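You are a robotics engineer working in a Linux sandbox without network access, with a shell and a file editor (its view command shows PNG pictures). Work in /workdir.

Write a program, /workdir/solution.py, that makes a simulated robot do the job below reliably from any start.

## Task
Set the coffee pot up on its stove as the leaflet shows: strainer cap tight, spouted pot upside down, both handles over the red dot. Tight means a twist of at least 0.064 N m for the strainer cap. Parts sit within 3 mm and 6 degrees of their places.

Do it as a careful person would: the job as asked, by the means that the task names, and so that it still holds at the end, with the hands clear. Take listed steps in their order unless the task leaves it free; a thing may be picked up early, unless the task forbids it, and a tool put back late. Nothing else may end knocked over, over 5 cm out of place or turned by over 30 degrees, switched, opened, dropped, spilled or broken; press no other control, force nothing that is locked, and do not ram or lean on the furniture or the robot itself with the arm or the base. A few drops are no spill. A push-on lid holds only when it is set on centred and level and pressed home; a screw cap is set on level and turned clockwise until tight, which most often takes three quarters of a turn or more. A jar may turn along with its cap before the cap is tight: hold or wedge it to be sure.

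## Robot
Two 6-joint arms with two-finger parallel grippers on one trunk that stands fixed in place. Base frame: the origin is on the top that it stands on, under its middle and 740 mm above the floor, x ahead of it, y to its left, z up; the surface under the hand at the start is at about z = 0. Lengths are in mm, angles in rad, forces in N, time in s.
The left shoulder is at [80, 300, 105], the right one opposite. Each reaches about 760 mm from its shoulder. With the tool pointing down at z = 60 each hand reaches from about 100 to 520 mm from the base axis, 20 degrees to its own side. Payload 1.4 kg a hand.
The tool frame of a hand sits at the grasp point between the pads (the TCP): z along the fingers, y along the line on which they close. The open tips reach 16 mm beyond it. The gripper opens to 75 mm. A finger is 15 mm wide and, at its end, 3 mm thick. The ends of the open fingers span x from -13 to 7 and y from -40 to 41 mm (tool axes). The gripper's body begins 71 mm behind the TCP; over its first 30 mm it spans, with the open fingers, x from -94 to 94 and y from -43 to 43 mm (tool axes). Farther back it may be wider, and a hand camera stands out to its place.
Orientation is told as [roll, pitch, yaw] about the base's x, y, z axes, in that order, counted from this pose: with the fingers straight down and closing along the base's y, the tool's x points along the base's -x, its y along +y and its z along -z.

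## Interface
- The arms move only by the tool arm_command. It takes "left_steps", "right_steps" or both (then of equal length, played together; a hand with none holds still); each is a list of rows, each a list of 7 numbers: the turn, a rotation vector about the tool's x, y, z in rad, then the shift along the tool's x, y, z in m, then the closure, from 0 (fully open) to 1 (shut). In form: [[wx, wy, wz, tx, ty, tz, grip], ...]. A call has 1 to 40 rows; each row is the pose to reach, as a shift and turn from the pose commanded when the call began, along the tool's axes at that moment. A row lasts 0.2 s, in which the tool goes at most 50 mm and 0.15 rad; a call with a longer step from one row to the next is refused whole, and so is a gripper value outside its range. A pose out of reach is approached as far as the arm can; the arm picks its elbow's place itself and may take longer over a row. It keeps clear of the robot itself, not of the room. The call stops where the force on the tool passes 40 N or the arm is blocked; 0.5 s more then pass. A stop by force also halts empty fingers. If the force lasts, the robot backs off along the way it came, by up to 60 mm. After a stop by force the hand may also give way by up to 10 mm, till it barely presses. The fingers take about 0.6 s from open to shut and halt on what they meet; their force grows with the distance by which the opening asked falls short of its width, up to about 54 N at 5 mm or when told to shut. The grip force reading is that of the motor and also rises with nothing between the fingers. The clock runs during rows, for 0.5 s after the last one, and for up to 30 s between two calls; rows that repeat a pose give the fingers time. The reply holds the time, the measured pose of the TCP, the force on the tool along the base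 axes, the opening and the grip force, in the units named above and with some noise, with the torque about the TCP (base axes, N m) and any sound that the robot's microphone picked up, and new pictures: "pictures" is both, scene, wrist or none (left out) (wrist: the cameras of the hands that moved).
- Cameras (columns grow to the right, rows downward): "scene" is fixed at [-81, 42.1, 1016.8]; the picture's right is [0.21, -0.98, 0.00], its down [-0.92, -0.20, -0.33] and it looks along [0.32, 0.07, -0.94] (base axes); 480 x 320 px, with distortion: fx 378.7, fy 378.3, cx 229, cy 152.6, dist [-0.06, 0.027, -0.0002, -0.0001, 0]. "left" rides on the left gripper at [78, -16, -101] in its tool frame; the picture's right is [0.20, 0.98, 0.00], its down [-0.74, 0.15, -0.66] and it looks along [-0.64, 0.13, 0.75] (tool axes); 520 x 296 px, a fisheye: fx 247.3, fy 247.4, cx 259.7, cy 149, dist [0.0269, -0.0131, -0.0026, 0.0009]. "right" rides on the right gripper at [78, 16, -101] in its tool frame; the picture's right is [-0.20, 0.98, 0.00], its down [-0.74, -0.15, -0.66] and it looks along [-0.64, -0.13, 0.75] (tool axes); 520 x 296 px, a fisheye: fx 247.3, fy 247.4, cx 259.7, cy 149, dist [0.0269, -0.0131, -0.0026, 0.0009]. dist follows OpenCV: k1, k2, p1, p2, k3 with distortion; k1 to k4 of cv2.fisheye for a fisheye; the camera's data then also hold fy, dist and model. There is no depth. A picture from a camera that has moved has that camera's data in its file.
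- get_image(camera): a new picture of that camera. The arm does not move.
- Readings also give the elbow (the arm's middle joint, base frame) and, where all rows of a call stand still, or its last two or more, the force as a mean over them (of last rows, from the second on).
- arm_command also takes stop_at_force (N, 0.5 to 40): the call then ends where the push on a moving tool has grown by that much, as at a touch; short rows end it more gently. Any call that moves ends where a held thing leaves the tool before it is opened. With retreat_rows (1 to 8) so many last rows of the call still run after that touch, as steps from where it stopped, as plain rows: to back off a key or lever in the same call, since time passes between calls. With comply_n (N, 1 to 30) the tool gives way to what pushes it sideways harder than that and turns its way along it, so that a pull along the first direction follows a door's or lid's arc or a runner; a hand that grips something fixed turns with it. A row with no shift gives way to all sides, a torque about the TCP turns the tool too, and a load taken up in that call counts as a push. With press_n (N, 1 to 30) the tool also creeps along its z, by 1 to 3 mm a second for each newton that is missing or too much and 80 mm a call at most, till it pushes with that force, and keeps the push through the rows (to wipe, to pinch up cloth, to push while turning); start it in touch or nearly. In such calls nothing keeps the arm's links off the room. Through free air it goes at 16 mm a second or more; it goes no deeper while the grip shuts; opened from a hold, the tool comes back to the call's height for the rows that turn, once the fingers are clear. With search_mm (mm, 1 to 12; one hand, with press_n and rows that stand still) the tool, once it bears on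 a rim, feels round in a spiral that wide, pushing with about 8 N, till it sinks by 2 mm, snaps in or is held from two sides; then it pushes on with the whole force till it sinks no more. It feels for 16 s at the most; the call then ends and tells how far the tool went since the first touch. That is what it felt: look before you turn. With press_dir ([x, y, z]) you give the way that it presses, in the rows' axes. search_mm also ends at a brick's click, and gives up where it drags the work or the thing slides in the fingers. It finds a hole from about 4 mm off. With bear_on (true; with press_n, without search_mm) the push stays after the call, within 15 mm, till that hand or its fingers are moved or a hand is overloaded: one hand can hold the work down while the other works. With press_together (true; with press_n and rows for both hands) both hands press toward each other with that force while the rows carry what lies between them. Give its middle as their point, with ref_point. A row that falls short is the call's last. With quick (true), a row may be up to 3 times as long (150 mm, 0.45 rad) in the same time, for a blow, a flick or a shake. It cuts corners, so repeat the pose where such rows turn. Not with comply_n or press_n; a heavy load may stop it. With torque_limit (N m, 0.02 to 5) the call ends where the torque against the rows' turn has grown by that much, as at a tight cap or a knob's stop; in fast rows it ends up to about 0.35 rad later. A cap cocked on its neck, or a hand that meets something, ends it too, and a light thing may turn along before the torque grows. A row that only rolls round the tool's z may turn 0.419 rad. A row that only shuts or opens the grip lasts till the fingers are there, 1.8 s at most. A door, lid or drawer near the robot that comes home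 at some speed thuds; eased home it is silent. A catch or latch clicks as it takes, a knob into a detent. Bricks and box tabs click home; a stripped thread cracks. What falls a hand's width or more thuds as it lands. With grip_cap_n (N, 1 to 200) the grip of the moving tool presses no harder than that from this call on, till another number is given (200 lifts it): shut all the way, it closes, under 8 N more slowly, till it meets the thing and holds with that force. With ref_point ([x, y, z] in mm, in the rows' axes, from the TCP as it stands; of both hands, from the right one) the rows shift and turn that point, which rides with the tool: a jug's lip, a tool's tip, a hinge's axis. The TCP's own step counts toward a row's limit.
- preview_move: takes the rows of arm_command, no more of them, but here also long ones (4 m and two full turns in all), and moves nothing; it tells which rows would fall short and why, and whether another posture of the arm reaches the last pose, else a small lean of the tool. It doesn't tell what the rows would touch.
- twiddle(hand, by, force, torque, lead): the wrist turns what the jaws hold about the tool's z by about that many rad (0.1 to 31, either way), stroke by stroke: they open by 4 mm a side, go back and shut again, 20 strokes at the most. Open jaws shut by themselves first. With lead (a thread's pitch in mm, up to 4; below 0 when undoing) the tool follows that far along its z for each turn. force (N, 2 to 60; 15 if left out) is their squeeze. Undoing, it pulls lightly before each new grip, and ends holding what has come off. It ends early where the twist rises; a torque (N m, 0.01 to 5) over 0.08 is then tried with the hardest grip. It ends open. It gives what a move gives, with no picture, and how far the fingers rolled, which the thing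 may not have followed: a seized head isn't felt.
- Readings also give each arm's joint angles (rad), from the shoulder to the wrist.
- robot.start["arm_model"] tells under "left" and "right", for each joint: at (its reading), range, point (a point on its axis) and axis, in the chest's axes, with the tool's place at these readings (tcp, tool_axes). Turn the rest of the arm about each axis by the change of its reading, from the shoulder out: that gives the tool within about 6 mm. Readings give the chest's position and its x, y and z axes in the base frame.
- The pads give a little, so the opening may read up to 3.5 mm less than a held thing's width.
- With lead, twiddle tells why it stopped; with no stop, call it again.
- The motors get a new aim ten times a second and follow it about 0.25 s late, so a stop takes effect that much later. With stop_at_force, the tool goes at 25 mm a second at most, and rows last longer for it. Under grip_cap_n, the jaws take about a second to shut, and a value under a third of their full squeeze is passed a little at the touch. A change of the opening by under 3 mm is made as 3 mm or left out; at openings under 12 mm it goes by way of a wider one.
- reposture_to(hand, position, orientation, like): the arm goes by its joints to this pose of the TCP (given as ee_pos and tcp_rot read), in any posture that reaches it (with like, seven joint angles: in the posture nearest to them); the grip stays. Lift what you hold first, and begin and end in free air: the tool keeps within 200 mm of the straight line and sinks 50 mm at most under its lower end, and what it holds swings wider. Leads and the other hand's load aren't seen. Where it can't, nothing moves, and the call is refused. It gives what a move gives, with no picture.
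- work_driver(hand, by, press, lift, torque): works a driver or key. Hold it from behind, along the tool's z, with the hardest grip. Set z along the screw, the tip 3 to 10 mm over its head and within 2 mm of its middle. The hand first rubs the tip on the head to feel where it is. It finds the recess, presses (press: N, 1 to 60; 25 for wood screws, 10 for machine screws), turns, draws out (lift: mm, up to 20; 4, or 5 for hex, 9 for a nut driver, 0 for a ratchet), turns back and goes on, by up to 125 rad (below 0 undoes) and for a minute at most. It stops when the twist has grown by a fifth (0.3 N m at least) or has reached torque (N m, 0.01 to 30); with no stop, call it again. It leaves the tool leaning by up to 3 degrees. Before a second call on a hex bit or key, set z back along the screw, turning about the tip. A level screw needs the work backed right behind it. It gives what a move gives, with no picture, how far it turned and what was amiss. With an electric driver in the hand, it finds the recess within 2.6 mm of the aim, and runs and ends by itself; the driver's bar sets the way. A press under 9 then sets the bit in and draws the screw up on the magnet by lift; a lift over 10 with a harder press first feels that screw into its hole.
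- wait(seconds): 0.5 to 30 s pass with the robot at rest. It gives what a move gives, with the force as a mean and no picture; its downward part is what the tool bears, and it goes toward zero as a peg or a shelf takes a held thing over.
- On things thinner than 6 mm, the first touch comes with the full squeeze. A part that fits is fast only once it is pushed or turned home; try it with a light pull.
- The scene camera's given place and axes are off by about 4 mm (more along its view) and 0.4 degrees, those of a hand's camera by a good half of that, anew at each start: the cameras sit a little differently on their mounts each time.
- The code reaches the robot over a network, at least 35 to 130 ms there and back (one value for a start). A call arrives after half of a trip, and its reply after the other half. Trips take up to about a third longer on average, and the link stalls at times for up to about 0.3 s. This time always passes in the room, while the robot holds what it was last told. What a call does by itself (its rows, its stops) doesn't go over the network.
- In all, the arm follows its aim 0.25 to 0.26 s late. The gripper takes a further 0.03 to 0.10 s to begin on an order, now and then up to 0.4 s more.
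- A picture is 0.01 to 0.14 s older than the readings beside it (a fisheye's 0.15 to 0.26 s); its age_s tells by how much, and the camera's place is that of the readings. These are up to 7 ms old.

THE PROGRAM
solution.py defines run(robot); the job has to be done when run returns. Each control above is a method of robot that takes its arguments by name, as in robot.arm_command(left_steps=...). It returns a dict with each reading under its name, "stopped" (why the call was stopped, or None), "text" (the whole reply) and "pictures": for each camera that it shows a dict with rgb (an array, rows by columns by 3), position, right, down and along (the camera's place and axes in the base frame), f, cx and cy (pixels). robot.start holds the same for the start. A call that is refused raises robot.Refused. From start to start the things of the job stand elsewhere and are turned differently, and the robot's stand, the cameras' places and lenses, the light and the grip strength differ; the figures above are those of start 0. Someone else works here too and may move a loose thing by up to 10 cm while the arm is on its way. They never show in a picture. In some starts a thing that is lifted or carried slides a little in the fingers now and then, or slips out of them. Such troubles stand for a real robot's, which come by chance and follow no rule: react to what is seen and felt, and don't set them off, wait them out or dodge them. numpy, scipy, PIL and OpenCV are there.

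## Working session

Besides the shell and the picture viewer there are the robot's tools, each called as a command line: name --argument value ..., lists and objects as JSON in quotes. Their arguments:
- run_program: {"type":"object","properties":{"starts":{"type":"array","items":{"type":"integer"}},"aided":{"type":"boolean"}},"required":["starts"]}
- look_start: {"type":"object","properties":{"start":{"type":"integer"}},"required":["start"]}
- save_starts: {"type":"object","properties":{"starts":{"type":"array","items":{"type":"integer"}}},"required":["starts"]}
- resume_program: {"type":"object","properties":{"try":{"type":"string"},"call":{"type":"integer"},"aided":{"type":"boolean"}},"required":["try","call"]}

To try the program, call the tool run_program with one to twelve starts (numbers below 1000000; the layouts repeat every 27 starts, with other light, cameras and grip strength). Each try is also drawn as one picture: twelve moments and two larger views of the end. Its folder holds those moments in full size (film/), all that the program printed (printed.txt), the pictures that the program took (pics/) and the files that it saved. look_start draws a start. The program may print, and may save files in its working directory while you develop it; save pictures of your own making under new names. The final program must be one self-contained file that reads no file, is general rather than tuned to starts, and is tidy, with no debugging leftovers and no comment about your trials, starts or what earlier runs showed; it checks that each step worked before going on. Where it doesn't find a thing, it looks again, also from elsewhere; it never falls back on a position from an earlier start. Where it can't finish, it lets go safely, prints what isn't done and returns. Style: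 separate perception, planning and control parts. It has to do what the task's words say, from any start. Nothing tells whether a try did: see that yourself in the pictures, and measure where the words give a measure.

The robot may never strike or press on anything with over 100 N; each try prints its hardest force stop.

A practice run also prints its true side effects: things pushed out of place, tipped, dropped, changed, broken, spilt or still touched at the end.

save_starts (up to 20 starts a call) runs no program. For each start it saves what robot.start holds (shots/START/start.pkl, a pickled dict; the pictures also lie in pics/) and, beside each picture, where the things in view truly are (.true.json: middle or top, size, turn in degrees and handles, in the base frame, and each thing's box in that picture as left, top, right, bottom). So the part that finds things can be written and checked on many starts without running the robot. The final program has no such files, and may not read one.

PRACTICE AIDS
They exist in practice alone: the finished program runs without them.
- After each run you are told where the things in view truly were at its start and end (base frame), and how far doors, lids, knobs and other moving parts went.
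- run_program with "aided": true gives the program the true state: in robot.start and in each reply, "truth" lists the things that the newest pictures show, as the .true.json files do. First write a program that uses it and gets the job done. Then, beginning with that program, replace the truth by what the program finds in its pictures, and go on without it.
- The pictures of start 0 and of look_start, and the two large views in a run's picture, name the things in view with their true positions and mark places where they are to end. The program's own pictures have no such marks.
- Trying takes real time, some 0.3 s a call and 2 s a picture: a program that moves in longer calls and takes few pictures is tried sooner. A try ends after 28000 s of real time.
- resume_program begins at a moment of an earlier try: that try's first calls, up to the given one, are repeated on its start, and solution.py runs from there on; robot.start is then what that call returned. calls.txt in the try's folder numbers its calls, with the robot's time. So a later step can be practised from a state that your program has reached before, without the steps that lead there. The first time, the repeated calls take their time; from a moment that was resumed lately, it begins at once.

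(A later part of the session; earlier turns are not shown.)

```bash
cd /workdir && cat src/6_planning.py src/7_control.py
```

```text
# ======================================================================================
# Planning
# ======================================================================================

JOINT_MARGIN = 0.04
ROUTE_MARGIN = 12.0
LEANS = (-0.15, 0.0, 0.12, 0.25, 0.38, 0.52, 0.68, 0.85)
TURNS = np.arange(36) * 2 * pi / 36

# hold: the tool's pose in the part's frame. goal: where the part goes.
Transfer = namedtuple("Transfer", "merit hand hold goal")


def stance(position, yaw, lean, bank=0.0):
    """A pose of the tool. With lean, the camera's side is lower and the fingers point ahead."""
    return pose(position, rot_z(yaw) @ rot_y(-lean) @ rot_x(bank) @ DOWN)


def to_polar(hand, tool):
    """Swing, radius, height, yaw from the radius, lean and bank, round the arm's foot."""
    x, y, z = tool[:3, 3] - FOOT[hand]
    axes, swing = tool[:3, :3] @ DOWN, atan2(y, x)
    return np.array([swing, hypot(x, y), z, wrap(atan2(axes[1, 0], axes[0, 0]) - swing),
                     asin(axes[2, 0]), atan2(axes[2, 1], axes[2, 2])])


def from_polar(hand, polar):
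    swing, radius, z, yaw, lean, bank = polar
    return stance(FOOT[hand] + (radius * cos(swing), radius * sin(swing), z), swing + yaw, lean, bank)


def backed_off(tool, distance):
    return tool @ pose((0, 0, -distance))


def straight_line(start, end, step=6.0):
    """Poses from one to another, without the first."""
    twist = to_twist(inverse(start) @ end)
    count = int(max(norm(twist[:3]), 150 * norm(twist[3:])) / step) + 1
    return [start @ from_twist(twist * k / count) for k in range(1, count + 1)]


def hold_on(name, turn, lean):
    """The tool's pose in the frame of a part that it holds."""
    part = PARTS[name]
    height = part.tip_height + part.depth * cos(lean) + 5.5 * abs(sin(lean))
    return stance((0, 0, height), turn, lean) @ pose((-1, 0, part.depth - 15.5))


class Space:
    """What one arm, with what it holds, has to keep clear of."""

    def __init__(self, eyes, hand, opening=None, without=()):
        world = self.world = eyes.world
        self.hand = hand
        self.fingers = finger_balls(eyes.opening[hand] if opening is None else opening)
        held = [name for name in world.with_riders(hand)[1:] if name not in without]
        self.load = np.vstack([np.zeros((0, 3))] + [solid.placed(world.relative(name, hand)[0]).outline()
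                                                    for name in held for solid in THINGS[name].solids])
        things = [solid for name in world.things() if name not in (*held, *without)
                  for solid in eyes.solids_of(name)]
        self.solids = SolidSet(things + eyes.fixtures)
        self.berths = np.array([0] * len(things) + [12] * len(eyes.fixtures))[:, None]
        self.other_arm = None

    def mind_other_arm(self, eyes):
        self.other_arm = eyes.balls_of(other_hand(self.hand))
        return self

    def joints(self, tool, margin=JOINT_MARGIN):
        q = self.world.joints_at(self.hand, tool)
        return q if q is not None and (q > JOINT_LOW + margin).all() and (q < JOINT_HIGH - margin).all() else None

    def clearance(self, tool, over_table=True):
        """The least gap at a pose of the tool, in mm; far below zero if the arm cannot get there."""
        q = self.joints(tool)
        if q is None:
            return -1000.0
        balls = arm_balls(self.hand, q, self.fingers, tool)
        balls = np.vstack([balls, np.column_stack([carry(tool, self.load), np.zeros(len(self.load))])])
        links, moving, hand = balls[:7], balls[2:], balls[13:]
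        gaps = [(self.solids.distances(moving[:, :3]) - self.berths - moving[:, 3]).min(),
                ball_gap(links, hand) - 10]
        if over_table:
            gaps.append((hand[:, 2] - hand[:, 3]).min())
        if self.other_arm is not None:
            gaps.append(ball_gap(moving, self.other_arm) - 20)
        return min(gaps)

    def lowest_point(self, tool):
        return carry(tool, np.vstack([self.load, self.fingers[:, :3]]))[:, 2].min()

    def leg(self, start, end, margins):
        """The poses between two polar ones, or None if they come nearer to something than the margins."""
        scale = np.array([(start[1] + end[1]) / 2, 1, 1, 110, 150, 150])
        length = norm((end - start) * scale)
        count = int(length / 12) + 1
        tools = [from_polar(self.hand, start + (end - start) * k / count) for k in range(1, count + 1)]
        for k in sorted(range(count - 1), key=lambda k: k % 4):
            gone = length * (k + 1) / count
            if self.clearance(tools[k]) < min(margins[0] + gone / 6, margins[1] + (length - gone) / 6, margins[2]):
                return None
        return tools

    def drawn_in(self, polar):
        """The polar pose, drawn toward the arm's foot until it is in reach."""
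        for radius in np.arange(polar[1], min(polar[1], 150) - 1, -15):
            candidate = np.concatenate([polar[:1], [radius], polar[2:]])
            if self.joints(from_polar(self.hand, candidate), 2 * JOINT_MARGIN) is not None:
                return candidate
        return polar

    def detours(self, start, end):
        """Lists of poses to go by: over the loose things first, then lower, higher and at random."""
        hang = max(polar[2] - self.lowest_point(from_polar(self.hand, polar)) for polar in (start, end))
        is_near = norm(from_polar(self.hand, start)[:3, 3] - from_polar(self.hand, end)[:3, 3]) < 70
        if is_near or min(start[2], end[2]) - hang > 80:
            yield []
        for floor in (85, 110, 150, 60, 200, 30):
            yield [self.drawn_in(np.concatenate([polar[:2], [max(polar[2], floor + hang)], polar[3:]]))
                   for polar in (start, end)]
        yield []
        random = np.random.default_rng(0)
        loose = 0 if len(self.load) else 0.3
        for _ in range(250):
            vias = [start + (end - start) * share + random.normal(size=6) * (0.15, 60, 0, 0.4, loose, 0)
                    for share in sorted(random.uniform(-0.1, 1.1, random.integers(1, 4)))]
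            for via in vias:
                via[1], via[2] = max(via[1], 130), random.uniform(30, 230) + hang
            yield [self.drawn_in(via) for via in vias]

    def route(self, start, end, margin=ROUTE_MARGIN):
        """Poses of the tool that lead from one pose to another, keeping a held part level."""
        ends = [to_polar(self.hand, start), to_polar(self.hand, end)]
        first, last = (min(max(self.clearance(tool), 0) - 1, margin) for tool in (start, end))
        for vias in self.detours(*ends):
            if any(self.clearance(from_polar(self.hand, via)) < min(first, last) for via in vias):
                continue
            stops, tools = [ends[0], *vias, ends[1]], []
            for k in range(len(stops) - 1):
                leg = self.leg(stops[k], stops[k + 1], (first if k < 2 else margin,
                                                        last if k >= len(stops) - 3 else margin, margin))
                if leg is None:
                    break
                tools += leg
            else:
                return tools
        raise Trouble(f"the {self.hand} arm finds no clear way")


def other_hand(hand):
    return HANDS[hand == HANDS[0]]


def ball_gap(some, others):
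    return (norm(some[:, None, :3] - others[:, :3]) - some[:, None, 3] - others[:, 3]).min()


def parking_place(space, swing):
    poses = [from_polar(space.hand, (-MIRROR[space.hand] * turn, radius, 235, 0, 0.35, 0))
             for turn in swing + np.array([0, -0.4, 0.4, -0.8, -1.2]) for radius in (215, 185)]
    return max(poses, key=lambda tool: min(space.clearance(tool), 40))


def lookouts(hand):
    """High poses from which the hand's camera, all in all, sees the table on its side."""
    return [from_polar(hand, (MIRROR[hand] * swing, radius, 190, MIRROR[hand] * yaw, 0.2, 0))
            for swing, radius, yaw in ((0.9, 230, 0.9), (1.3, 200, 1.2), (0.8, 230, 0), (0.1, 260, 0.4),
                                       (0.1, 260, -0.8), (-0.8, 230, -0.8), (0.5, 300, 1.7))]


def views_of(space, point, margin):
    """Poses from which the hand's camera sees a point from above, each with its yaw from the radius."""
    swing = to_polar(space.hand, pose(point))[0]
    views = []
    for turn, lean in itertools.product(np.arange(-4, 5) * 0.4, (0.0, 0.2, 0.4, 0.6, 0.75)):
        for distance in (105, 140, 190, 250):
            tool = stance(point, swing + turn, lean) @ pose((0.3 * distance, 0, -distance))
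            if tool[2, 3] > 100 and space.joints(tool, 0.1) is not None and space.clearance(tool) > margin:
                views.append((distance / 100 + 2 * lean, turn, tool))
                break
    return views


def best_view(space, point, margin, turn=0.0):
    views = views_of(space, point, margin)
    return min(views, key=lambda view: view[0] + abs(view[1] - turn))[2] if views else None


def free_spots(eyes, name):
    """Places on the table with room for a part, those between the arms first."""
    others = set(eyes.world.things()) - set(eyes.world.with_riders(name))
    solids = SolidSet([solid for other in others for solid in eyes.solids_of(other)] + eyes.fixtures)
    spots = lattice(range(140, 361, 20), range(-380, 381, 20), [10])
    room = solids.distances(spots).min(0)
    chosen = []
    for k in np.argsort(norm(spots - (240, 0, 10)) - 3 * np.minimum(room, 110)):
        if room[k] > 55 and all(norm(spots[k] - spot) > 70 for spot in chosen):
            chosen.append(spots[k])
    return [upright(x, y) for x, y, _ in chosen]


def spot_for_held(eyes, hand):
    """A place near by on which a hand can put down what it holds."""
    world, space = eyes.world, Space(eyes, hand)
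    name = world.held_by(hand)
    yaw = yaw_of(world.pose_of(name))
    for spot in sorted(free_spots(eyes, name), key=lambda spot: norm(spot[:3, 3] - world.pose_of(name)[:3, 3])):
        for turn in sorted(wrap(TURNS), key=abs):
            place = spot @ upright(yaw=yaw + turn)
            tools = [raised(place, height) @ inverse(world.value[name]) for height in (0, 40, 80)]
            if min(space.clearance(tool, over_table=False) for tool in tools) > 18:
                return place
    raise Trouble(f"there is no room to put the {name} down")


def level(place):
    return upright(*place[:3, 3], yaw_of(place))


class TransferPlanner:
    """Chooses the hand and the hold with which a part goes from its place to another."""

    HOVER, LIFT = 75.0, 25.0

    def __init__(self, eyes, name):
        self.world, self.name, self.part = eyes.world, name, PARTS[name]
        self.eyes, self.moving = eyes, eyes.world.with_riders(name)
        self.wide = {hand: Space(eyes, hand, FULL_OPENING, self.moving) for hand in HANDS}
        self.narrow = {hand: Space(eyes, hand, self.part.width + 4, self.moving) for hand in HANDS}
        self.holds = self.own_holds()

    def own_holds(self):
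        """The holds that leave the part's handle and spout free, with a merit each."""
        solids = THINGS[self.name].solids
        holds = {}
        for k, lean in itertools.product(range(len(TURNS)), LEANS):
            hold = hold_on(self.name, TURNS[k], lean)
            gap = 20.0
            if THINGS[self.name].has_yaw:
                balls = np.vstack([finger_balls(self.part.width), palm_balls("left"), palm_balls("right")])
                gap = (SolidSet(solids[1:]).distances(carry(hold, balls[:, :3])) - balls[:, 3]).min()
            if gap > 7:
                holds[k, lean] = min(gap, 16) / 2 - 12 * abs(lean - self.part.lean)
        return holds

    def merit_of(self, space, tools, least, enough):
        """Grows with the room round the hand and to the joints' ends; None if there is too little."""
        joints = [space.joints(tool, 2 * JOINT_MARGIN) for tool in tools]
        if any(q is None for q in joints):
            return None
        gap = min(space.clearance(tool, over_table=False) for tool in tools)
        palm = carry(tools[0], palm_balls(space.hand)[:, :3])[:, 2] - palm_balls(space.hand)[:, 3]
        slack = min(min((q - JOINT_LOW).min(), (JOINT_HIGH - q).min()) for q in joints)
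        if gap < least or palm.min() < 8:
            return None
        return 8 * (min(gap, enough) - least) / (enough - least) + 20 * min(slack, 0.25)

    def in_the_open(self, hand, tool):
        return self.merit_of(self.wide[hand], [tool, backed_off(tool, self.HOVER), raised(tool, self.LIFT)], 4, 20)

    def on_stove(self, hand, tool):
        least, enough = (-6, 3) if self.name == "burner" else (-3, 1)
        return self.merit_of(self.narrow[hand], [raised(tool, 2), raised(tool, self.part.entry + 14)], least, enough)

    def options(self, place, judge):
        """The merit of each hand and hold with the part at a place."""
        merits = {(hand, k, lean): judge(hand, place @ hold_on(self.name, TURNS[k], lean))
                  for hand in HANDS if norm(place[:2, 3] - FOOT[hand][:2]) < 680 for k, lean in self.holds}
        return {key: merit + self.holds[key[1:]] / 2 for key, merit in merits.items() if merit is not None}

    def best(self, picks, drops, goal):
        """The best transfer that both ends allow. A round part may arrive turned."""
        best = None
        for (hand, k, lean), merit in picks.items():
            for j in [k] if THINGS[self.name].has_yaw else range(len(TURNS)):
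                if (hand, j, lean) in drops and (best is None or merit + drops[hand, j, lean] > best.merit):
                    best = Transfer(merit + drops[hand, j, lean], hand, hold_on(self.name, TURNS[k], lean),
                                    goal @ upright(yaw=TURNS[j] - TURNS[k]))
        return best

    def has_room(self, place):
        points = np.vstack([solid.placed(place).outline() for solid in THINGS[self.name].solids])
        return self.wide[HANDS[0]].solids.distances(points).min() > 18

    def plan(self, goal):
        """A transfer to the goal or, if no hand can do that in one go, to a spot on the way."""
        picks = self.options(level(self.world.pose_of(self.name)), self.in_the_open)
        drops = self.options(goal, self.on_stove)
        direct = self.best(picks, drops, goal)
        if direct is not None and direct.merit > 14:
            return direct, True
        best = (direct.merit + 6, direct, True) if direct else (-np.inf, None, False)
        for spot in free_spots(self.eyes, self.name)[:14]:
            at_spot = {(hand, k, lean): self.in_the_open(hand, spot @ hold_on(self.name, TURNS[k], lean))
                       for hand, lean in {key[::2] for key in (*picks, *drops)} for k in range(len(TURNS))}
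            for turn in range(0, len(TURNS), 2 if THINGS[self.name].has_yaw else len(TURNS)):
                if not self.has_room(spot @ upright(yaw=TURNS[turn])):
                    continue
                there = {(hand, (k - turn) % len(TURNS), lean): merit
                         for (hand, k, lean), merit in at_spot.items() if merit is not None}
                first, second = self.best(picks, there, spot @ upright(yaw=TURNS[turn])), self.best(there, drops, goal)
                if first and second and min(first.merit, second.merit) > best[0]:
                    best = (min(first.merit, second.merit), first, False)
            if best[0] > 22:
                break
        if best[1] is None:
            raise Trouble(f"no hand can bring the {self.name} to the stove")
        return best[1:]


# A clockwise stroke round the cap: the hand, its lean, and the yaws of the hold from first to last.
Stroke = namedtuple("Stroke", "merit hand lean yaws")


def plan_stroke(eyes, preferred):
    """The longest and most upright stroke that a hand can make, with a liking for one of them."""
    place = pose(eyes.world.pose_of("cap")[:3, 3])
    strokes = []
    for hand, lean in itertools.product(HANDS, LEANS[1:]):
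        space = Space(eyes, hand, FULL_OPENING, ["cap"])
        is_free = [space.joints(tool, 0.17) is not None and min(space.clearance(tool), space.clearance(raised(tool, 25))) > 7
                   for tool in (place @ hold_on("cap", yaw, lean) for yaw in TURNS)]
        for first in range(len(TURNS)):
            count = next((n for n in range(17) if not is_free[first - n]), 17)
            yaws = TURNS[first] - TURNS[:count]
            if count > 2:
                off_middle = abs(space.joints(place @ hold_on("cap", yaws.mean(), lean))[5])
                strokes.append(Stroke(count - 12 * lean - off_middle + 4 * (hand == preferred), hand, lean, yaws))
    if not strokes:
        raise Trouble("no hand can turn the cap")
    return max(strokes, key=lambda stroke: stroke.merit)


# ======================================================================================
# Control
# ======================================================================================

# The most that a row moves: the TCP in mm, the tool and any joint in rad.
BRISK, CARRYING, GENTLE = (38, 0.125, 0.16), (22, 0.08, 0.11), (5, 0.04, 0.04)
JOINT_STIFFNESS = np.array([80.0, 80.0, 80.0, 10.0, 10.0, 10.0])
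MAX_ROWS = 40


class Lag:
    """How far each joint stays behind its command: by a bias, and by friction against its way."""

    def __init__(self):
        self.values = np.column_stack([[0, 0, 0.004, 0, 0, 0], [0.005, 0.008, 0.012, 0.011, 0.005, 0.007]])
        self.covariances = np.tile(np.diag([0.004, 0.003]) ** 2, (6, 1, 1))

    def expected(self, ways):
        return self.values[:, 0] - ways * self.values[:, 1]

    def loosen(self, bias, friction=0.0):
        self.covariances += np.diag([bias, friction]) ** 2

    def learn(self, ways, lags):
        for j in np.nonzero(ways)[0]:
            row = np.array([1.0, -ways[j]])
            shared = self.covariances[j] @ row
            gain = shared / (row @ shared + 0.0007 ** 2)
            self.values[j] += gain * np.clip(lags[j] - row @ self.values[j], -0.01, 0.01)
            self.covariances[j] -= np.outer(gain, shared)
        self.values[:, 1] = self.values[:, 1].clip(0.001, 0.03)


class Arm:
    """Drives one arm, so that its tool truly gets where it is sent."""

    def __init__(self, robot, eyes, hand):
        self.robot, self.eyes, self.world, self.hand = robot, eyes, eyes.world, hand
        self.lag = Lag()
        self.commanded = None
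        self.closure = 0.0
        self.take(robot.start)

    @property
    def joints(self):
        return self.world.joints[self.hand]

    @property
    def tool(self):
        return self.world.pose_of(self.hand)

    @property
    def opening(self):
        return self.eyes.opening[self.hand]

    @property
    def resting_command(self):
        return self.joints - self.lag.expected(0)

    def take(self, reply):
        """Takes in the readings; the TCP's position is finer than the joint angles."""
        q = np.array(reply[f"{self.hand}_joint angles"], float)[MOVING_JOINTS]
        miss = reply[f"{self.hand}_ee_pos"] - tool_pose(self.hand, q)[:3, 3]
        self.world.move_joints(self.hand, q + np.linalg.pinv(jacobian(self.hand, q)[:3]) @ miss)
        self.eyes.opening[self.hand] = float(reply[f"{self.hand}_gripper_width"])
        self.reply = reply

    def anchor(self):
        """Commands the pose that the arm has, so that its command is known."""
        self.commanded = tool_pose(self.hand, self.resting_command)
        angles = Rotation.from_matrix(self.commanded[:3, :3] @ DOWN).as_euler("xyz")
        try:
            self.take(self.robot.reposture_to(hand=self.hand, position=self.commanded[:3, 3].tolist(),
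                                              orientation=angles.tolist()))
        except self.robot.Refused:
            self.lag.loosen(0.01)

    def play(self, commands, closures=None, **options):
        """Sends joint commands as rows."""
        if self.commanded is None:
            self.anchor()
        tools = [tool_pose(self.hand, q) for q in commands]
        closures = [self.closure] * len(tools) if closures is None else closures
        twists = [to_twist(inverse(self.commanded) @ tool) for tool in tools]
        rows = [[*map(float, twist[3:]), *map(float, twist[:3] / 1000), float(closure)]
                for twist, closure in zip(twists, closures)]
        try:
            reply = self.robot.arm_command(**{f"{self.hand}_steps": rows}, **options)
        except self.robot.Refused as refusal:
            self.commanded = None
            raise Trouble(f"a move of the {self.hand} arm was refused: {refusal}") from refusal
        self.take(reply)
        self.commanded, self.closure = tools[-1], closures[-1]
        if reply["stopped"]:
            self.commanded = None
            raise Trouble(f"the {self.hand} arm was stopped: {reply['stopped']}")

    def timed(self, waypoints, speed):
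        """Splits joint waypoints into runs of rows, each with a soft start and end."""
        tools = [tool_pose(self.hand, q) for q in waypoints]
        twists = np.array([to_twist(inverse(a) @ b) for a, b in zip(tools, tools[1:])])
        steps = np.column_stack([norm(twists[:, :3]), norm(twists[:, 3:]), np.abs(np.diff(waypoints, axis=0)).max(1)])
        clock = np.concatenate([[0], np.cumsum((steps / speed).max(1) + 1e-6)])
        runs = int(max(clock[-1] / (MAX_ROWS - 8), norm(twists[:, 3:]).sum() / 2.8)) + 1
        length = clock[-1] / runs
        count = next(n for n in range(1, MAX_ROWS) if self.paces(n).sum() >= length)
        times = np.cumsum(self.paces(count)) * length / self.paces(count).sum()
        return [np.column_stack([np.interp(run * length + times, clock, joint) for joint in waypoints.T])
                for run in range(runs)]

    @staticmethod
    def paces(count):
        return np.minimum(np.minimum(np.arange(1, count + 1), np.arange(count, 0, -1)) / 3, 1)

    def waypoints(self, tools):
        joints = [self.world.joints_at(self.hand, tool) for tool in tools]
        if any(q is None or (q < JOINT_LOW).any() or (q > JOINT_HIGH).any() for q in joints):
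            raise Trouble(f"a pose is out of the {self.hand} arm's reach")
        return np.array(joints)

    def leading(self, start, run):
        """Commands that lead each joint by its lag, and the way in which each joint turns last."""
        commands, ways, turning_point = [], np.zeros(6), start
        for q in run:
            has_moved = (np.abs(q - turning_point) > 0.0004) | ((q - turning_point) * ways > 0)
            ways = np.where(has_moved, np.sign(q - turning_point), ways)
            turning_point = np.where(has_moved, q, turning_point)
            commands.append(q - self.lag.expected(ways))
        return commands, ways

    def follow(self, tools, speed, is_free=True, look=False):
        """Goes through true poses of the tool; at the end the joints slacken."""
        runs = self.timed(np.vstack([self.joints, self.waypoints(tools)]), speed)
        for run in runs:
            start = self.joints
            commands, ways = self.leading(start, run)
            self.play(commands + [commands[-1], commands[-1], run[-1] - self.lag.expected(0)],
                      **({"pictures": "wrist"} if look and run is runs[-1] else {}))
            if is_free:
                self.lag.loosen(min(0.0004 + 0.004 * norm(run[-1] - start), 0.003), 0.0004)
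                self.lag.learn(ways, self.joints - commands[-1])

    def go(self, tool, speed=GENTLE, **options):
        self.follow(straight_line(self.tool, tool), speed, **options)

    def press_along(self, tools, push):
        """Follows poses while pressing straight down with a force, which stays on.

        The soft joints turn an offset of their commands into that force. Returns the clockwise
        twist that the hand then exerts, with the friction of its joints, in N m.
        """
        run = self.waypoints(tools)
        commands = [command - push * jacobian(self.hand, q)[2] / 1000 / JOINT_STIFFNESS
                    for command, q in zip(self.leading(run[0], run)[0], run)]
        self.play(self.ramp_to(commands[0]) + commands[1:] + commands[-1:] * 3)
        return self.reply[f"{self.hand}_wrist_torque"][2]

    def ramp_to(self, command):
        if self.commanded is None:
            self.anchor()
        start = joints_for(self.hand, self.commanded)
        return list(np.linspace(start, command, int(np.abs(command - start).max() / 0.025) + 2)[1:])

    def relax(self):
        """Takes a push off."""
        self.play(self.ramp_to(self.resting_command))

    def set_opening(self, opening, rows=3, **options):
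        closures = np.linspace(self.closure, 1 - np.clip(opening / FULL_OPENING, 0, 1), rows + 1)[1:].tolist()
        self.play([self.resting_command] * (rows + 2), closures + closures[-1:] * 2, **options)
        self.lag.loosen(0.002)

    def picture(self):
        """The hand's newest picture."""
        pictures = self.reply.get("pictures") or self.robot.get_image(camera=self.hand)["pictures"]
        self.reply = {}
        return self.eyes.prepare(self.hand, pictures[self.hand])


class Crew:
    """Both arms, and what is known of the table."""

    def __init__(self, robot):
        self.robot = robot
        self.world = World()
        self.eyes = Eyes(self.world)
        self.arms = {hand: Arm(robot, self.eyes, hand) for hand in HANDS}
        self.last_picture = None

    def space(self, hand):
        return Space(self.eyes, hand).mind_other_arm(self.eyes)

    def hands_by_distance(self, name):
        return sorted(HANDS, key=lambda hand: norm(self.world.pose_of(name)[:3, 3] - FOOT[hand]))

    def travel(self, hand, tool, margin=ROUTE_MARGIN, look=False):
        arm = self.arms[hand]
        speed = CARRYING if self.world.held_by(hand) else BRISK
        arm.follow(self.space(hand).route(arm.tool, tool, margin), speed, look=look)

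    def park(self, hand, swing=0.5):
        """Draws an arm up and back, out of the other one's way."""
        tool = parking_place(self.space(hand), swing)
        if norm(to_twist(inverse(self.arms[hand].tool) @ tool)) > 30:
            self.travel(hand, tool, 25)

    def look(self, hand, *wanted):
        """Takes in a picture of a hand's camera. Returns the things that were found in it."""
        self.last_picture = self.arms[hand].picture()
        return self.eyes.observe(hand, self.last_picture, wanted)

    def view(self, hand, name, turn=0.0, margin=25):
        """Goes to look at a thing from close by. Tells whether it was found; None if out of reach."""
        self.park(other_hand(hand))
        point = carry(self.world.pose_of(name), (0, 0, THINGS[name].height / 2))
        tool = best_view(self.space(hand), point, margin, turn)
        if tool is None:
            return None
        self.travel(hand, tool, margin, look=True)
        return name in self.look(hand, name)
```

```bash
cd /workdir && cat src/8_job.py dev_tail.py
```

```text
# ======================================================================================
# The job: finding everything
# ======================================================================================

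class Survey:
    """Finds the things and sees each from close by, which also shows the arms' errors."""

    def __init__(self, crew):
        self.crew, self.eyes, self.world = crew, crew.eyes, crew.world
        self.mottle = {}
        self.calibrated = set()

    def scan_scene(self, pictures=None):
        pictures = pictures or self.crew.robot.get_image(camera="scene")["pictures"]
        picture = self.eyes.prepare("scene", pictures["scene"])
        if self.eyes.leaflet is None:
            self.eyes.find_leaflet(picture)
        self.eyes.scan(picture, 8)

    def searches(self):
        """Searches from one place after another, and pauses after each."""
        for swing in (0.5, 1.2):
            for hand in HANDS:
                self.crew.park(hand, swing)
            self.scan_scene()
            yield
            self.scan_scene()
            yield
        for hand in HANDS:
            for tool in lookouts(hand):
                self.crew.park(other_hand(hand))
                if self.crew.space(hand).clearance(tool) > 25:
                    self.crew.travel(hand, tool, 25, look=True)
                    self.crew.look(hand)
                    self.eyes.scan(self.crew.last_picture, 15)
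                    yield

    def calibrate(self, hand):
        """Looks at the stove from several sides."""
        if hand not in self.calibrated and "stove" in self.eyes.confirmed:
            self.calibrated.add(hand)
            for turn in (0, 1.2, -1.2):
                self.crew.view(hand, "stove", turn, 35)

    def confirm(self, name):
        """Sees a find from close by, or gives it up."""
        for hand, turn in itertools.product(self.crew.hands_by_distance(name), (0, 1.0)):
            self.calibrate(hand)
            if self.crew.view(hand, name, turn, 35 if name == "stove" else 25):
                self.eyes.confirmed.add(name)
                if name in CANS:
                    self.mottle[name] = self.eyes.unevenness(self.crew.last_picture, name)
                return
        self.eyes.forget(name)

    def tell_cans_apart(self):
        if all(self.world.parent[name] is None for name in CANS) and self.mottle["pot"] > self.mottle["boiler"]:
            places = [self.world.pose_of(name) for name in CANS]
            for name, place in zip(CANS, places[::-1]):
                self.world.put(name, None, place, on_table(3, 0.25))
            self.mottle = dict(zip(CANS, sorted(self.mottle.values(), reverse=True)))

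    def complete(self):
        """Goes on until every thing is confirmed."""
        searches = self.searches()
        while len(self.eyes.confirmed) < len(THINGS):
            if next(searches, True):
                missing = ", ".join(name for name in THINGS if name not in self.eyes.confirmed)
                raise Trouble(f"could not find the {missing}")
            finds = [name for name in self.world.things() if name not in self.eyes.confirmed]
            for name in sorted(finds, key=lambda name: (name != "stove", self.crew.hands_by_distance(name))):
                self.confirm(name)
        self.tell_cans_apart()
        for hand in HANDS:
            self.calibrate(hand)


# ======================================================================================
# The job: handling the parts
# ======================================================================================

IN_THE_FINGERS = spread_of(0.2, 0.2, 0.004, 0.003)
NUDGED = spread_of(0.5, 0.1, 0.008, 0.015)
RETRY_OFFSETS = [(0, 0), (0, 0), (1.3, 0), (-1.3, 0), (0, 1.3), (0, -1.3), (2.5, 0), (-2.5, 0)]


class Handling:
    """Picks parts up, and sets them on the stove or on the table."""

    def __init__(self, crew):
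        self.crew, self.eyes, self.world = crew, crew.eyes, crew.world

    def seat_of(self, name):
        """Where a part belongs: on the axis of what carries it, turned as the stove is."""
        part = PARTS[name]
        return upright(*carry(self.world.pose_of(part.base), (0, 0, part.seat)), yaw_of(self.world.pose_of("stove")))

    def miss_of(self, name):
        """The pose of a part's foot, seen from its seat."""
        return inverse(self.seat_of(name)) @ self.world.pose_of(name)

    def is_holding(self, hand):
        name = self.world.held_by(hand)
        return name is not None and self.crew.arms[hand].opening > PARTS[name].width - 5

    def check_hold(self, hand):
        if not self.is_holding(hand):
            raise Trouble(f"the {self.world.held_by(hand)} is no longer in the fingers")

    def nudge_stack(self):
        if self.world.parent.get("boiler") == "stove":
            self.world.loosen("boiler", NUDGED)

    def bring(self, name):
        """Takes a part to its seat, or to a spot from which it can be taken there."""
        transfer, is_direct = TransferPlanner(self.eyes, name).plan(self.seat_of(name))
        self.crew.park(other_hand(transfer.hand))
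        is_on_seat = self.world.parent[name] is not None and norm(self.miss_of(name)[:3, 3]) < 4
        self.reach_for(name, transfer.hand, transfer.hold)
        self.grip(name, transfer.hand)
        turn = level(inverse(self.seat_of(name)) @ transfer.goal)
        turn[:3, 3] = 0
        if is_on_seat and is_direct:
            self.align(name, transfer.hand, turn, 0.5)
            self.leave_on_stove(name, transfer.hand)
            return
        self.lift(name, transfer.hand)
        checkpoint(self, name + " held", transfer=transfer, turn=turn)
        if is_direct:
            self.put_on(name, transfer.hand, turn)
        else:
            self.put_down(name, transfer.hand, transfer.goal)

    # --- picking up

    def reach_for(self, name, hand, hold):
        """Brings the open fingers round a part, looking on the way."""
        arm, planned = self.crew.arms[hand], self.world.pose_of(name)

        def grasp():
            return level(self.world.pose_of(name)) @ hold

        def check():
            if name not in self.crew.look(hand, name):
                raise Missing(name)
            change = inverse(planned) @ self.world.pose_of(name)
            if norm(change[:3, 3]) > 15 or abs(yaw_of(change)) > 0.3:
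                raise Trouble(f"the {name} has been moved")

        top = max(carry(self.world.pose_of(rider), (0, 0, THINGS[rider].height))[2]
                  for rider in self.world.with_riders(name))
        just_above = top - planned[2, 3] - PARTS[name].tip_height + 14
        self.crew.travel(hand, backed_off(grasp(), TransferPlanner.HOVER), look=True)
        check()
        arm.go(backed_off(grasp(), just_above), CARRYING, look=True)
        check()
        arm.go(grasp(), look=True)
        check()
        self.home_in(hand, grasp, name)

    def home_in(self, hand, target, name):
        arm = self.crew.arms[hand]
        for _ in range(3):
            if norm(arm.tool[:3, 3] - target()[:3, 3]) > 1.0:
                arm.go(target(), look=True)
                self.crew.look(hand, name)

    def grip(self, name, hand):
        arm, width = self.crew.arms[hand], PARTS[name].width
        self.world.hand_over(name, hand)
        arm.set_opening(width + 6, 2)
        arm.set_opening(width - 10, 4, pictures="wrist")
        self.world.loosen(name, spread_of(1.2, 0.4, 0.015, 0.03))
        if abs(arm.opening - width) > 4.5:
            raise Trouble(f"the fingers did not close on the {name}")
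        self.crew.look(hand, name)

    def lift(self, name, hand):
        arm = self.crew.arms[hand]
        height = self.miss_of(name)[2, 3]
        is_on_stove = norm(self.miss_of(name)[:2, 3]) < 30
        arm.go(raised(arm.tool, PARTS[name].entry + 10 - height if is_on_stove else TransferPlanner.LIFT), look=True)
        self.check_hold(hand)
        self.world.loosen(name, 2 * IN_THE_FINGERS)
        self.crew.look(hand, name)

    # --- putting on the stove

    def tool_for(self, name, turn, height):
        """The pose of the tool that holds a part over its seat."""
        return raised(self.seat_of(name), height) @ turn @ inverse(self.world.value[name])

    def look_at_work(self, name, hand):
        self.check_hold(hand)
        return self.crew.look(hand, name, PARTS[name].base)

    def put_on(self, name, hand, turn):
        part = PARTS[name]
        self.crew.travel(hand, self.tool_for(name, turn, part.entry + 14), look=True)
        self.world.loosen(name, 2 * IN_THE_FINGERS)
        seen = self.look_at_work(name, hand)
        if name not in seen:
            raise Trouble(f"the {name} cannot be made out in the fingers")
        if part.base not in seen:
            raise Trouble(f"the {part.base} is not where it was")
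        self.crew.travel(hand, self.tool_for(name, turn, part.entry + 8), 5, look=True)
        self.look_at_work(name, hand)
        for offset in RETRY_OFFSETS:
            aim = turn @ pose((*offset, 0))
            self.align(name, hand, aim, part.entry + 3)
            if self.lower(name, hand, aim):
                self.leave_on_stove(name, hand)
                return
        raise Trouble(f"the {name} does not go onto its seat")

    def align(self, name, hand, aim, height):
        """Holds a part at a height over its seat, and corrects until it is centred."""
        for attempt in range(7):
            self.crew.arms[hand].go(self.tool_for(name, aim, height), is_free=height > PARTS[name].entry, look=True)
            self.look_at_work(name, hand)
            miss = inverse(aim) @ self.miss_of(name)
            if norm(miss[:2, 3]) < 0.5 + 0.1 * attempt and abs(yaw_of(miss)) < 0.015 and miss[2, 3] < height + 2.5:
                return

    def lower(self, name, hand, aim):
        """Lowers a part onto its seat in steps. Tells whether it got there."""
        entry = PARTS[name].entry
        for height in np.linspace(entry - 5, -1.5, int(entry / 14) + 1 + (entry > 8)):
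            self.crew.arms[hand].go(self.tool_for(name, aim, height), is_free=False, look=True)
            self.world.loosen(name, IN_THE_FINGERS)
            self.nudge_stack()
            self.look_at_work(name, hand)
            if self.miss_of(name)[2, 3] > height + 4:
                return False
        return self.miss_of(name)[2, 3] < 2.0

    def leave_on_stove(self, name, hand):
        self.world.hand_over(name, PARTS[name].base)
        self.nudge_stack()
        self.let_go(name, hand)
        self.world.loosen(name, spread_of(0.7, 1.2, 0.012, 0.02))
        if name not in self.crew.look(hand, name):
            raise Missing(name)

    # --- putting down

    def put_down(self, name, hand, place):
        arm = self.crew.arms[hand]
        self.crew.travel(hand, raised(place, TransferPlanner.LIFT) @ inverse(self.world.value[name]), look=True)
        self.check_hold(hand)
        self.world.loosen(name, 2 * IN_THE_FINGERS)
        self.crew.look(hand, name)
        for height in (6, -2):
            arm.go(raised(place, height) @ inverse(self.world.value[name]), is_free=height > 0)
        self.drop_from_mind(name, 3)
        self.let_go(name, hand)
        if name not in self.crew.look(hand, name):
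            raise Missing(name)

    def drop_from_mind(self, name, doubt):
        """Takes a part to stand on the table, under where it was last."""
        place = self.world.pose_of(name)
        self.world.put(name, None, upright(*place[:2, 3], 0, yaw_of(place)), on_table(doubt, 0.03 * doubt))

    def let_go(self, name, hand):
        """Opens the fingers and rises clear of the part."""
        arm = self.crew.arms[hand]
        arm.set_opening(PARTS[name].width + 6, 4)
        arm.set_opening(FULL_OPENING, 2)
        self.rise(hand)

    def rise(self, hand):
        """Goes straight up, as far as the arm can, until the fingers are over all that is near them."""
        arm, space = self.crew.arms[hand], self.crew.space(hand)
        tops = [solid.outline()[:, 2].max() for name in self.world.things() if name not in self.world.with_riders(hand)
                for solid in self.eyes.solids_of(name) if norm(solid.frame[:2, 3] - arm.tool[:2, 3]) < 70]
        heights = np.linspace(max(max(tops, default=0) + 12 - space.lowest_point(arm.tool), 5), 0, 8)
        height = next((height for height in heights if space.joints(raised(arm.tool, height)) is not None), 0)
        arm.go(raised(arm.tool, height), look=True)


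# ======================================================================================
# The job: screwing the cap down
# ======================================================================================

PRESS = 27.0
TIGHT = 0.09


class Screwing:
    """Turns the cap in strokes. Pressing down keeps basket and boiler from turning along."""

    def __init__(self, handling):
        self.handling, self.crew, self.world = handling, handling.crew, handling.world
        self.twists = []
        self.turned = 0.0
        self.is_tight = False

    def hold(self, stroke, yaw):
        return pose(self.world.pose_of("cap")[:3, 3]) @ hold_on("cap", yaw, stroke.lean)

    def tighten(self):
        cap = self.world.pose_of("cap")
        stroke = plan_stroke(self.crew.eyes, min(HANDS, key=lambda hand: norm(self.world.pose_of(hand)[:3, 3] - cap[:3, 3])))
        hand, arm = stroke.hand, self.crew.arms[stroke.hand]
        self.crew.park(other_hand(hand))
        self.crew.travel(hand, raised(self.hold(stroke, stroke.yaws[0]), 25), look=True)
        self.crew.look(hand, "cap")
        arm.go(self.hold(stroke, stroke.yaws[0]), look=True)
        while True:
            self.grip(stroke)
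            self.turn(stroke)
            arm.relax()
            arm.set_opening(FULL_OPENING, 4)
            self.world.loosen("cap", spread_of(0.1, 0.4, 0.002, 0))
            self.world.loosen("boiler", spread_of(0.8, 0.1, 0.004, 0.05))
            if self.is_tight or self.turned > 1.8 * THREAD_LENGTH / THREAD_PITCH * 2 * pi:
                break
            arm.follow([self.hold(stroke, yaw) for yaw in stroke.yaws[::-1]], CARRYING, look=True)
        self.handling.rise(hand)
        if "cap" not in self.crew.look(hand, "cap"):
            raise Missing("cap")
        if not self.is_tight:
            raise Trouble("the cap does not come tight")

    def grip(self, stroke):
        arm, width = self.crew.arms[stroke.hand], PARTS["cap"].width
        if "cap" not in self.crew.look(stroke.hand, "cap"):
            raise Missing("cap")
        self.handling.home_in(stroke.hand, partial(self.hold, stroke, stroke.yaws[0]), "cap")
        arm.set_opening(width + 6, 2)
        arm.set_opening(width - 10, 4)
        if abs(arm.opening - width) > 4.5:
            raise Trouble("the fingers did not close on the cap")

    def turn(self, stroke):
        """One stroke, in short steps, until the twist has stood well over that of the free thread twice."""
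        arm, axis = self.crew.arms[stroke.hand], pose(self.world.pose_of("cap")[:3, 3])
        gripped, step, angle = inverse(axis) @ arm.tool, 0.3, 0.0
        while angle + step < stroke.yaws[0] - stroke.yaws[-1] + 0.01 and not self.is_tight:
            tools = [axis @ upright(z=-THREAD_PITCH * a / (2 * pi), yaw=-a) @ gripped
                     for a in np.linspace(angle, angle + step, 6)]
            self.twists.append(arm.press_along(tools, PRESS))
            angle += step
            rises = np.array(self.twists[-2:]) - np.median(self.twists)
            self.is_tight = len(self.twists) > 4 and rises.min() > TIGHT
            step = 0.1 if rises[-1] > TIGHT else 0.3
        self.turned += angle
        sunk = self.world.value["cap"]
        sunk[2, 3] = max(sunk[2, 3] - THREAD_PITCH * angle / (2 * pi), PARTS["cap"].seat - THREAD_LENGTH)


# ======================================================================================
# The job: its steps
# ======================================================================================

ATTEMPTS = 7


class Job:
    def __init__(self, robot):
        self.crew = Crew(robot)
        self.world, self.eyes = self.crew.world, self.crew.eyes
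        self.survey, self.handling = Survey(self.crew), Handling(self.crew)
        self.screwing = Screwing(self.handling)
        self.done = []

    def seat_height(self, name):
        return PARTS[name].seat - THREAD_LENGTH * (name == "cap" and self.screwing.is_tight)

    def is_in_place(self, name, tolerance):
        """Whether a part sits on its seat, within a share of what the task allows."""
        if self.world.parent.get(name) != PARTS[name].base:
            return False
        miss = self.handling.miss_of(name)
        height = miss[2, 3] + PARTS[name].seat - self.seat_height(name)
        is_turned_right = not THINGS[name].has_yaw or abs(yaw_of(miss)) < tolerance * radians(6)
        return (is_turned_right and norm(miss[:2, 3]) < 3 * max(tolerance, 0.8 * (name != "boiler"))
                and height < 2.3 and tilt_of(miss) < radians(3.5))

    def settle(self):
        """Takes in that the parts that were found in place rest on their seats."""
        for name in PARTS:
            if self.is_in_place(name, 1.0) and (name != "cap" or self.screwing.is_tight):
                self.world.rest(name, self.seat_height(name), PARTS[name].play)

    def place(self, name):
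        for tolerance in (0.5, 0.5, 0.7, 0.85):
            if self.is_in_place(name, tolerance):
                return
            self.handling.bring(name)
        if not self.is_in_place(name, 0.95):
            raise Trouble(f"the {name} does not sit in its place")

    def tighten_cap(self):
        if not self.screwing.is_tight:
            self.place("cap")
            self.screwing.tighten()
        if not self.is_in_place("cap", 1.0):
            raise Trouble("the cap is tight but not down on its seat")

    def straighten(self, name):
        """Looks at a can's handle from two sides, and puts the can right if it is off."""
        hand = min(HANDS, key=lambda hand: norm(self.world.pose_of(hand)[:3, 3] - self.world.pose_of(name)[:3, 3]))
        if not any([self.crew.view(hand, name, turn) for turn in (0.8, -0.8)]):
            raise Missing(name)
        self.place(name)

    def steps(self):
        return {"the burner in its ring": partial(self.place, "burner"),
                "the boiler on the posts": partial(self.place, "boiler"),
                "the basket in the boiler": partial(self.place, "basket"),
                "the cap tight": self.tighten_cap,
                "the boiler's handle over the dot": partial(self.straighten, "boiler"),
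                "the pot on top": partial(self.place, "pot"),
                "the pot's handle over the dot": partial(self.straighten, "pot")}

    def free_hands(self):
        """Puts down what a hand holds, and brings both hands up from the things."""
        for hand, arm in self.crew.arms.items():
            name = self.world.held_by(hand)
            if name and self.handling.is_holding(hand):
                self.handling.rise(hand)
                self.handling.put_down(name, hand, spot_for_held(self.eyes, hand))
            elif name:
                self.handling.drop_from_mind(name, 40)
                self.eyes.confirmed.discard(name)
            if arm.closure > 0:
                arm.relax()
                arm.set_opening(FULL_OPENING, 4)
            if self.crew.space(hand).clearance(arm.tool) < ROUTE_MARGIN + 3:
                self.handling.rise(hand)

    def attempt(self, step):
        """Does a step; after a setback, frees the hands, finds what is lost and does it again."""
        for attempts_left in reversed(range(ATTEMPTS)):
            try:
                self.free_hands()
                self.survey.complete()
                step()
                self.settle()
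                return
            except Trouble as trouble:
                print("Setback:", trouble)
                if isinstance(trouble, Missing):
                    self.doubt(trouble.name)
                if not attempts_left:
                    raise

    def doubt(self, name):
        if self.world.parent[name] not in HANDS:
            self.eyes.confirmed.discard(name)

    def run(self):
        self.survey.scan_scene(self.crew.robot.start["pictures"])
        try:
            for words, step in self.steps().items():
                checkpoint(self, words)
                self.attempt(step)
                self.done.append(words)
        except Trouble:
            print("Not done:", "; ".join(words for words in self.steps() if words not in self.done))
        try:
            self.free_hands()
            for hand in HANDS:
                self.crew.park(hand)
        except Trouble as trouble:
            print("The hands may not be clear:", trouble)


def run(robot):
    Job(robot).run()


# ---------------------------------------------------------------- development harness
import pickle as _pk, traceback as _tb, copy as _cp, sys as _sys
np.set_printoptions(precision=2, suppress=True, linewidth=200)
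_LOG = []; _S = {'n': 0, 'truth': {}}
def _truth(t):
    n = t['name'].split()[-1]; a = np.radians(t['yaw']); o = {'boiler': -30, 'pot': -14.5, 'stove': -21.5}.get(n, 0)
    return n, np.array([t['centre'][0] + o * cos(a), t['centre'][1] + o * sin(a), t['foot_top_z'][0], t['yaw'], t['tilt']])
def _where():
    f = _sys._getframe(2); out = []
    while f:
        if isinstance(f.f_locals.get('self'), (Job, Survey, Handling, Screwing)) and f.f_code.co_name[0] != '_': out.append(f.f_code.co_name)
        f = f.f_back
    return '<'.join(out[:3])
class _Robot:
    def __init__(s, r): s.r = r; s.start = r.start; s.Refused = r.Refused
    def __getattr__(s, name):
        def call(**k):
            try: o = getattr(s.r, name)(**k)
            except s.Refused as x: print('#%d REFUSED' % _S['n'], name, x); raise
            _S['n'] += 1
            e = {'n': _S['n'], 'call': name, 'args': k, 'where': _where(), 'reply': {a: b for a, b in o.items() if a not in ('pictures', 'arm_model')}}
            if o.get('pictures'):
                e['pics'] = {c: {**p, 'rgb': cv2.imencode('.png', np.asarray(p['rgb']))[1].tobytes()} for c, p in o['pictures'].items()}
            if 'job' in _S: e['cmd'] = {h: a.commanded for h, a in _S['job'].crew.arms.items()}
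            _LOG.append(e)
            if o.get('truth'): _S['truth'] = dict(_truth(t) for t in o['truth'] if 'foot_top_z' in t)
            txt = o.get('text', '')
            snd = [l for l in txt.splitlines() if 'sound' in l.lower() or 'heard' in l.lower()]
            if o.get('stopped') or snd: print('#%d' % _S['n'], 'STOP/SOUND', o.get('stopped'), snd, e['where'])
            return o
        return call
_SKIP = ('robot', 'eyes', 'world', 'lag', 'reply', 'crew', 'arms', 'survey', 'handling', 'screwing', 'last_picture')
def _objects(job):
    o = {'job': job, 'world': job.world, 'eyes': job.eyes, 'survey': job.survey, 'handling': job.handling, 'screwing': job.screwing, 'crew': job.crew}
    for h, a in job.crew.arms.items(): o[h] = a; o[h + ' lag'] = a.lag
    return o
def checkpoint(_, label, **more):
    more = {k: (tuple(v) if isinstance(v, tuple) else v) for k, v in more.items()}
    print('#%d checkpoint' % _S['n'], label, *(['%s lean %.2f merit %.0f' % (more['transfer'][1], to_polar('left', more['transfer'][2])[4], more['transfer'][0])] if 'transfer' in more else []))
    _LOG.append({'n': _S['n'], 'call': 'checkpoint', 'label': label, 'more': more,
                 'state': _cp.deepcopy({n: {k: v for k, v in o.__dict__.items() if k not in _SKIP} for n, o in _objects(_S['job']).items()})})
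def restore(job, path, n):
    e = [e for e in _pk.load(open(path, 'rb')) if e['call'] == 'checkpoint' and e['n'] == n][-1]; _S['n'] = n
    for name, o in _objects(job).items(): o.__dict__.update(e['state'][name])
    for a in job.crew.arms.values(): a.reply = {}
    return e
_fit0, _look0, _init0, _follow0, _press0 = Eyes.fit, Crew.look, Job.__init__, Arm.follow, Arm.press_along
def _fit(s, name, *a, **k):
    f = _fit0(s, name, *a, **k)
    if f: _S.setdefault('fits', []).append('%s %.2f/%d/%.0f' % (name[:3], f.support, f.count, f.surprise))
    return f
def _look(s, hand, *first):
    _S['fits'] = []; w = s.world
    before = _cp.deepcopy(w.__dict__)
    r = _look0(s, hand, *first)
    _LOG.append({'n': _S['n'], 'call': 'look', 'hand': hand, 'first': first, 'before': before, 'after': _cp.deepcopy({k_: v for k_, v in w.__dict__.items() if k_ != 'covariance'}), 'opening': dict(s.eyes.opening), 'leaflet': s.eyes.leaflet, 'seen': r, 'confirmed': set(s.eyes.confirmed)})
    extra = ''; T = _S['truth']
    for name in first[:1]:
        if name in PARTS and PARTS[name].base in w.things() and w.parent[name] is not None:
            m = _S['job'].handling.miss_of(name)
            if norm(m[:2, 3]) < 25:
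                extra = ' MISS %s y%.1f t%.1f' % (m[:3, 3].round(1), np.degrees(yaw_of(m)) * THINGS[name].has_yaw, np.degrees(tilt_of(m))); b = PARTS[name].base
                if name in T and b in T and 'stove' in T:
                    extra += ' true %s y%.0f t%.0f' % ((rot_z(-radians(T['stove'][3])) @ (T[name][:3] - T[b][:3]) - (0, 0, PARTS[name].seat)).round(1), wrap(radians(T[name][3] - T['stove'][3])) * 57.3 * THINGS[name].has_yaw, T[name][4])
    print('#%d %s %s %s |' % (_S['n'], _where().split('<')[0], hand[0], ','.join(first)), ' '.join(_S['fits']), ('NOT SEEN %s' % (set(first) - r)) if set(first) - r else '', extra)
    return r
def _init(s, robot): _init0(s, robot); _S['job'] = s
def _follow(s, tools, *a, **k):
    q = s.world.joints_at(s.hand, tools[-1]); r = _follow0(s, tools, *a, **k)
    if _VERBOSE: print('#%d   move %s' % (_S['n'], s.hand[0]), 'to', tools[-1][:3, 3].round(0), 'err', (s.tool[:3, 3] - tools[-1][:3, 3]).round(1), 'dq', ((s.joints - q) * 1000).round(0), 'w%.1f' % s.opening)
    return r
def _press(s, tools, push):
    r = _press0(s, tools, push); J = jacobian(s.hand, s.joints); J[:3] /= 1000
    W = np.linalg.solve(J.T, JOINT_STIFFNESS * (s.joints - joints_for(s.hand, s.commanded) - s.lag.expected(0)))
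    print('#%d   press twist %.2f lag-twist %.2f F' % (_S['n'], r, W[5]), s.reply[s.hand + '_wrist_force'], 'err', (s.tool[:3, 3] - tools[-1][:3, 3]).round(1))
    return r
Eyes.fit, Crew.look, Job.__init__, Arm.follow, Arm.press_along = _fit, _look, _init, _follow, _press
_VERBOSE = False
_run0 = run
def run(robot):
    try: (globals().get('experiment') or _run0)(_Robot(robot))
    except Exception: print(_tb.format_exc())
    finally: _pk.dump(_LOG, open('log.pkl', 'wb')); print('END')
```

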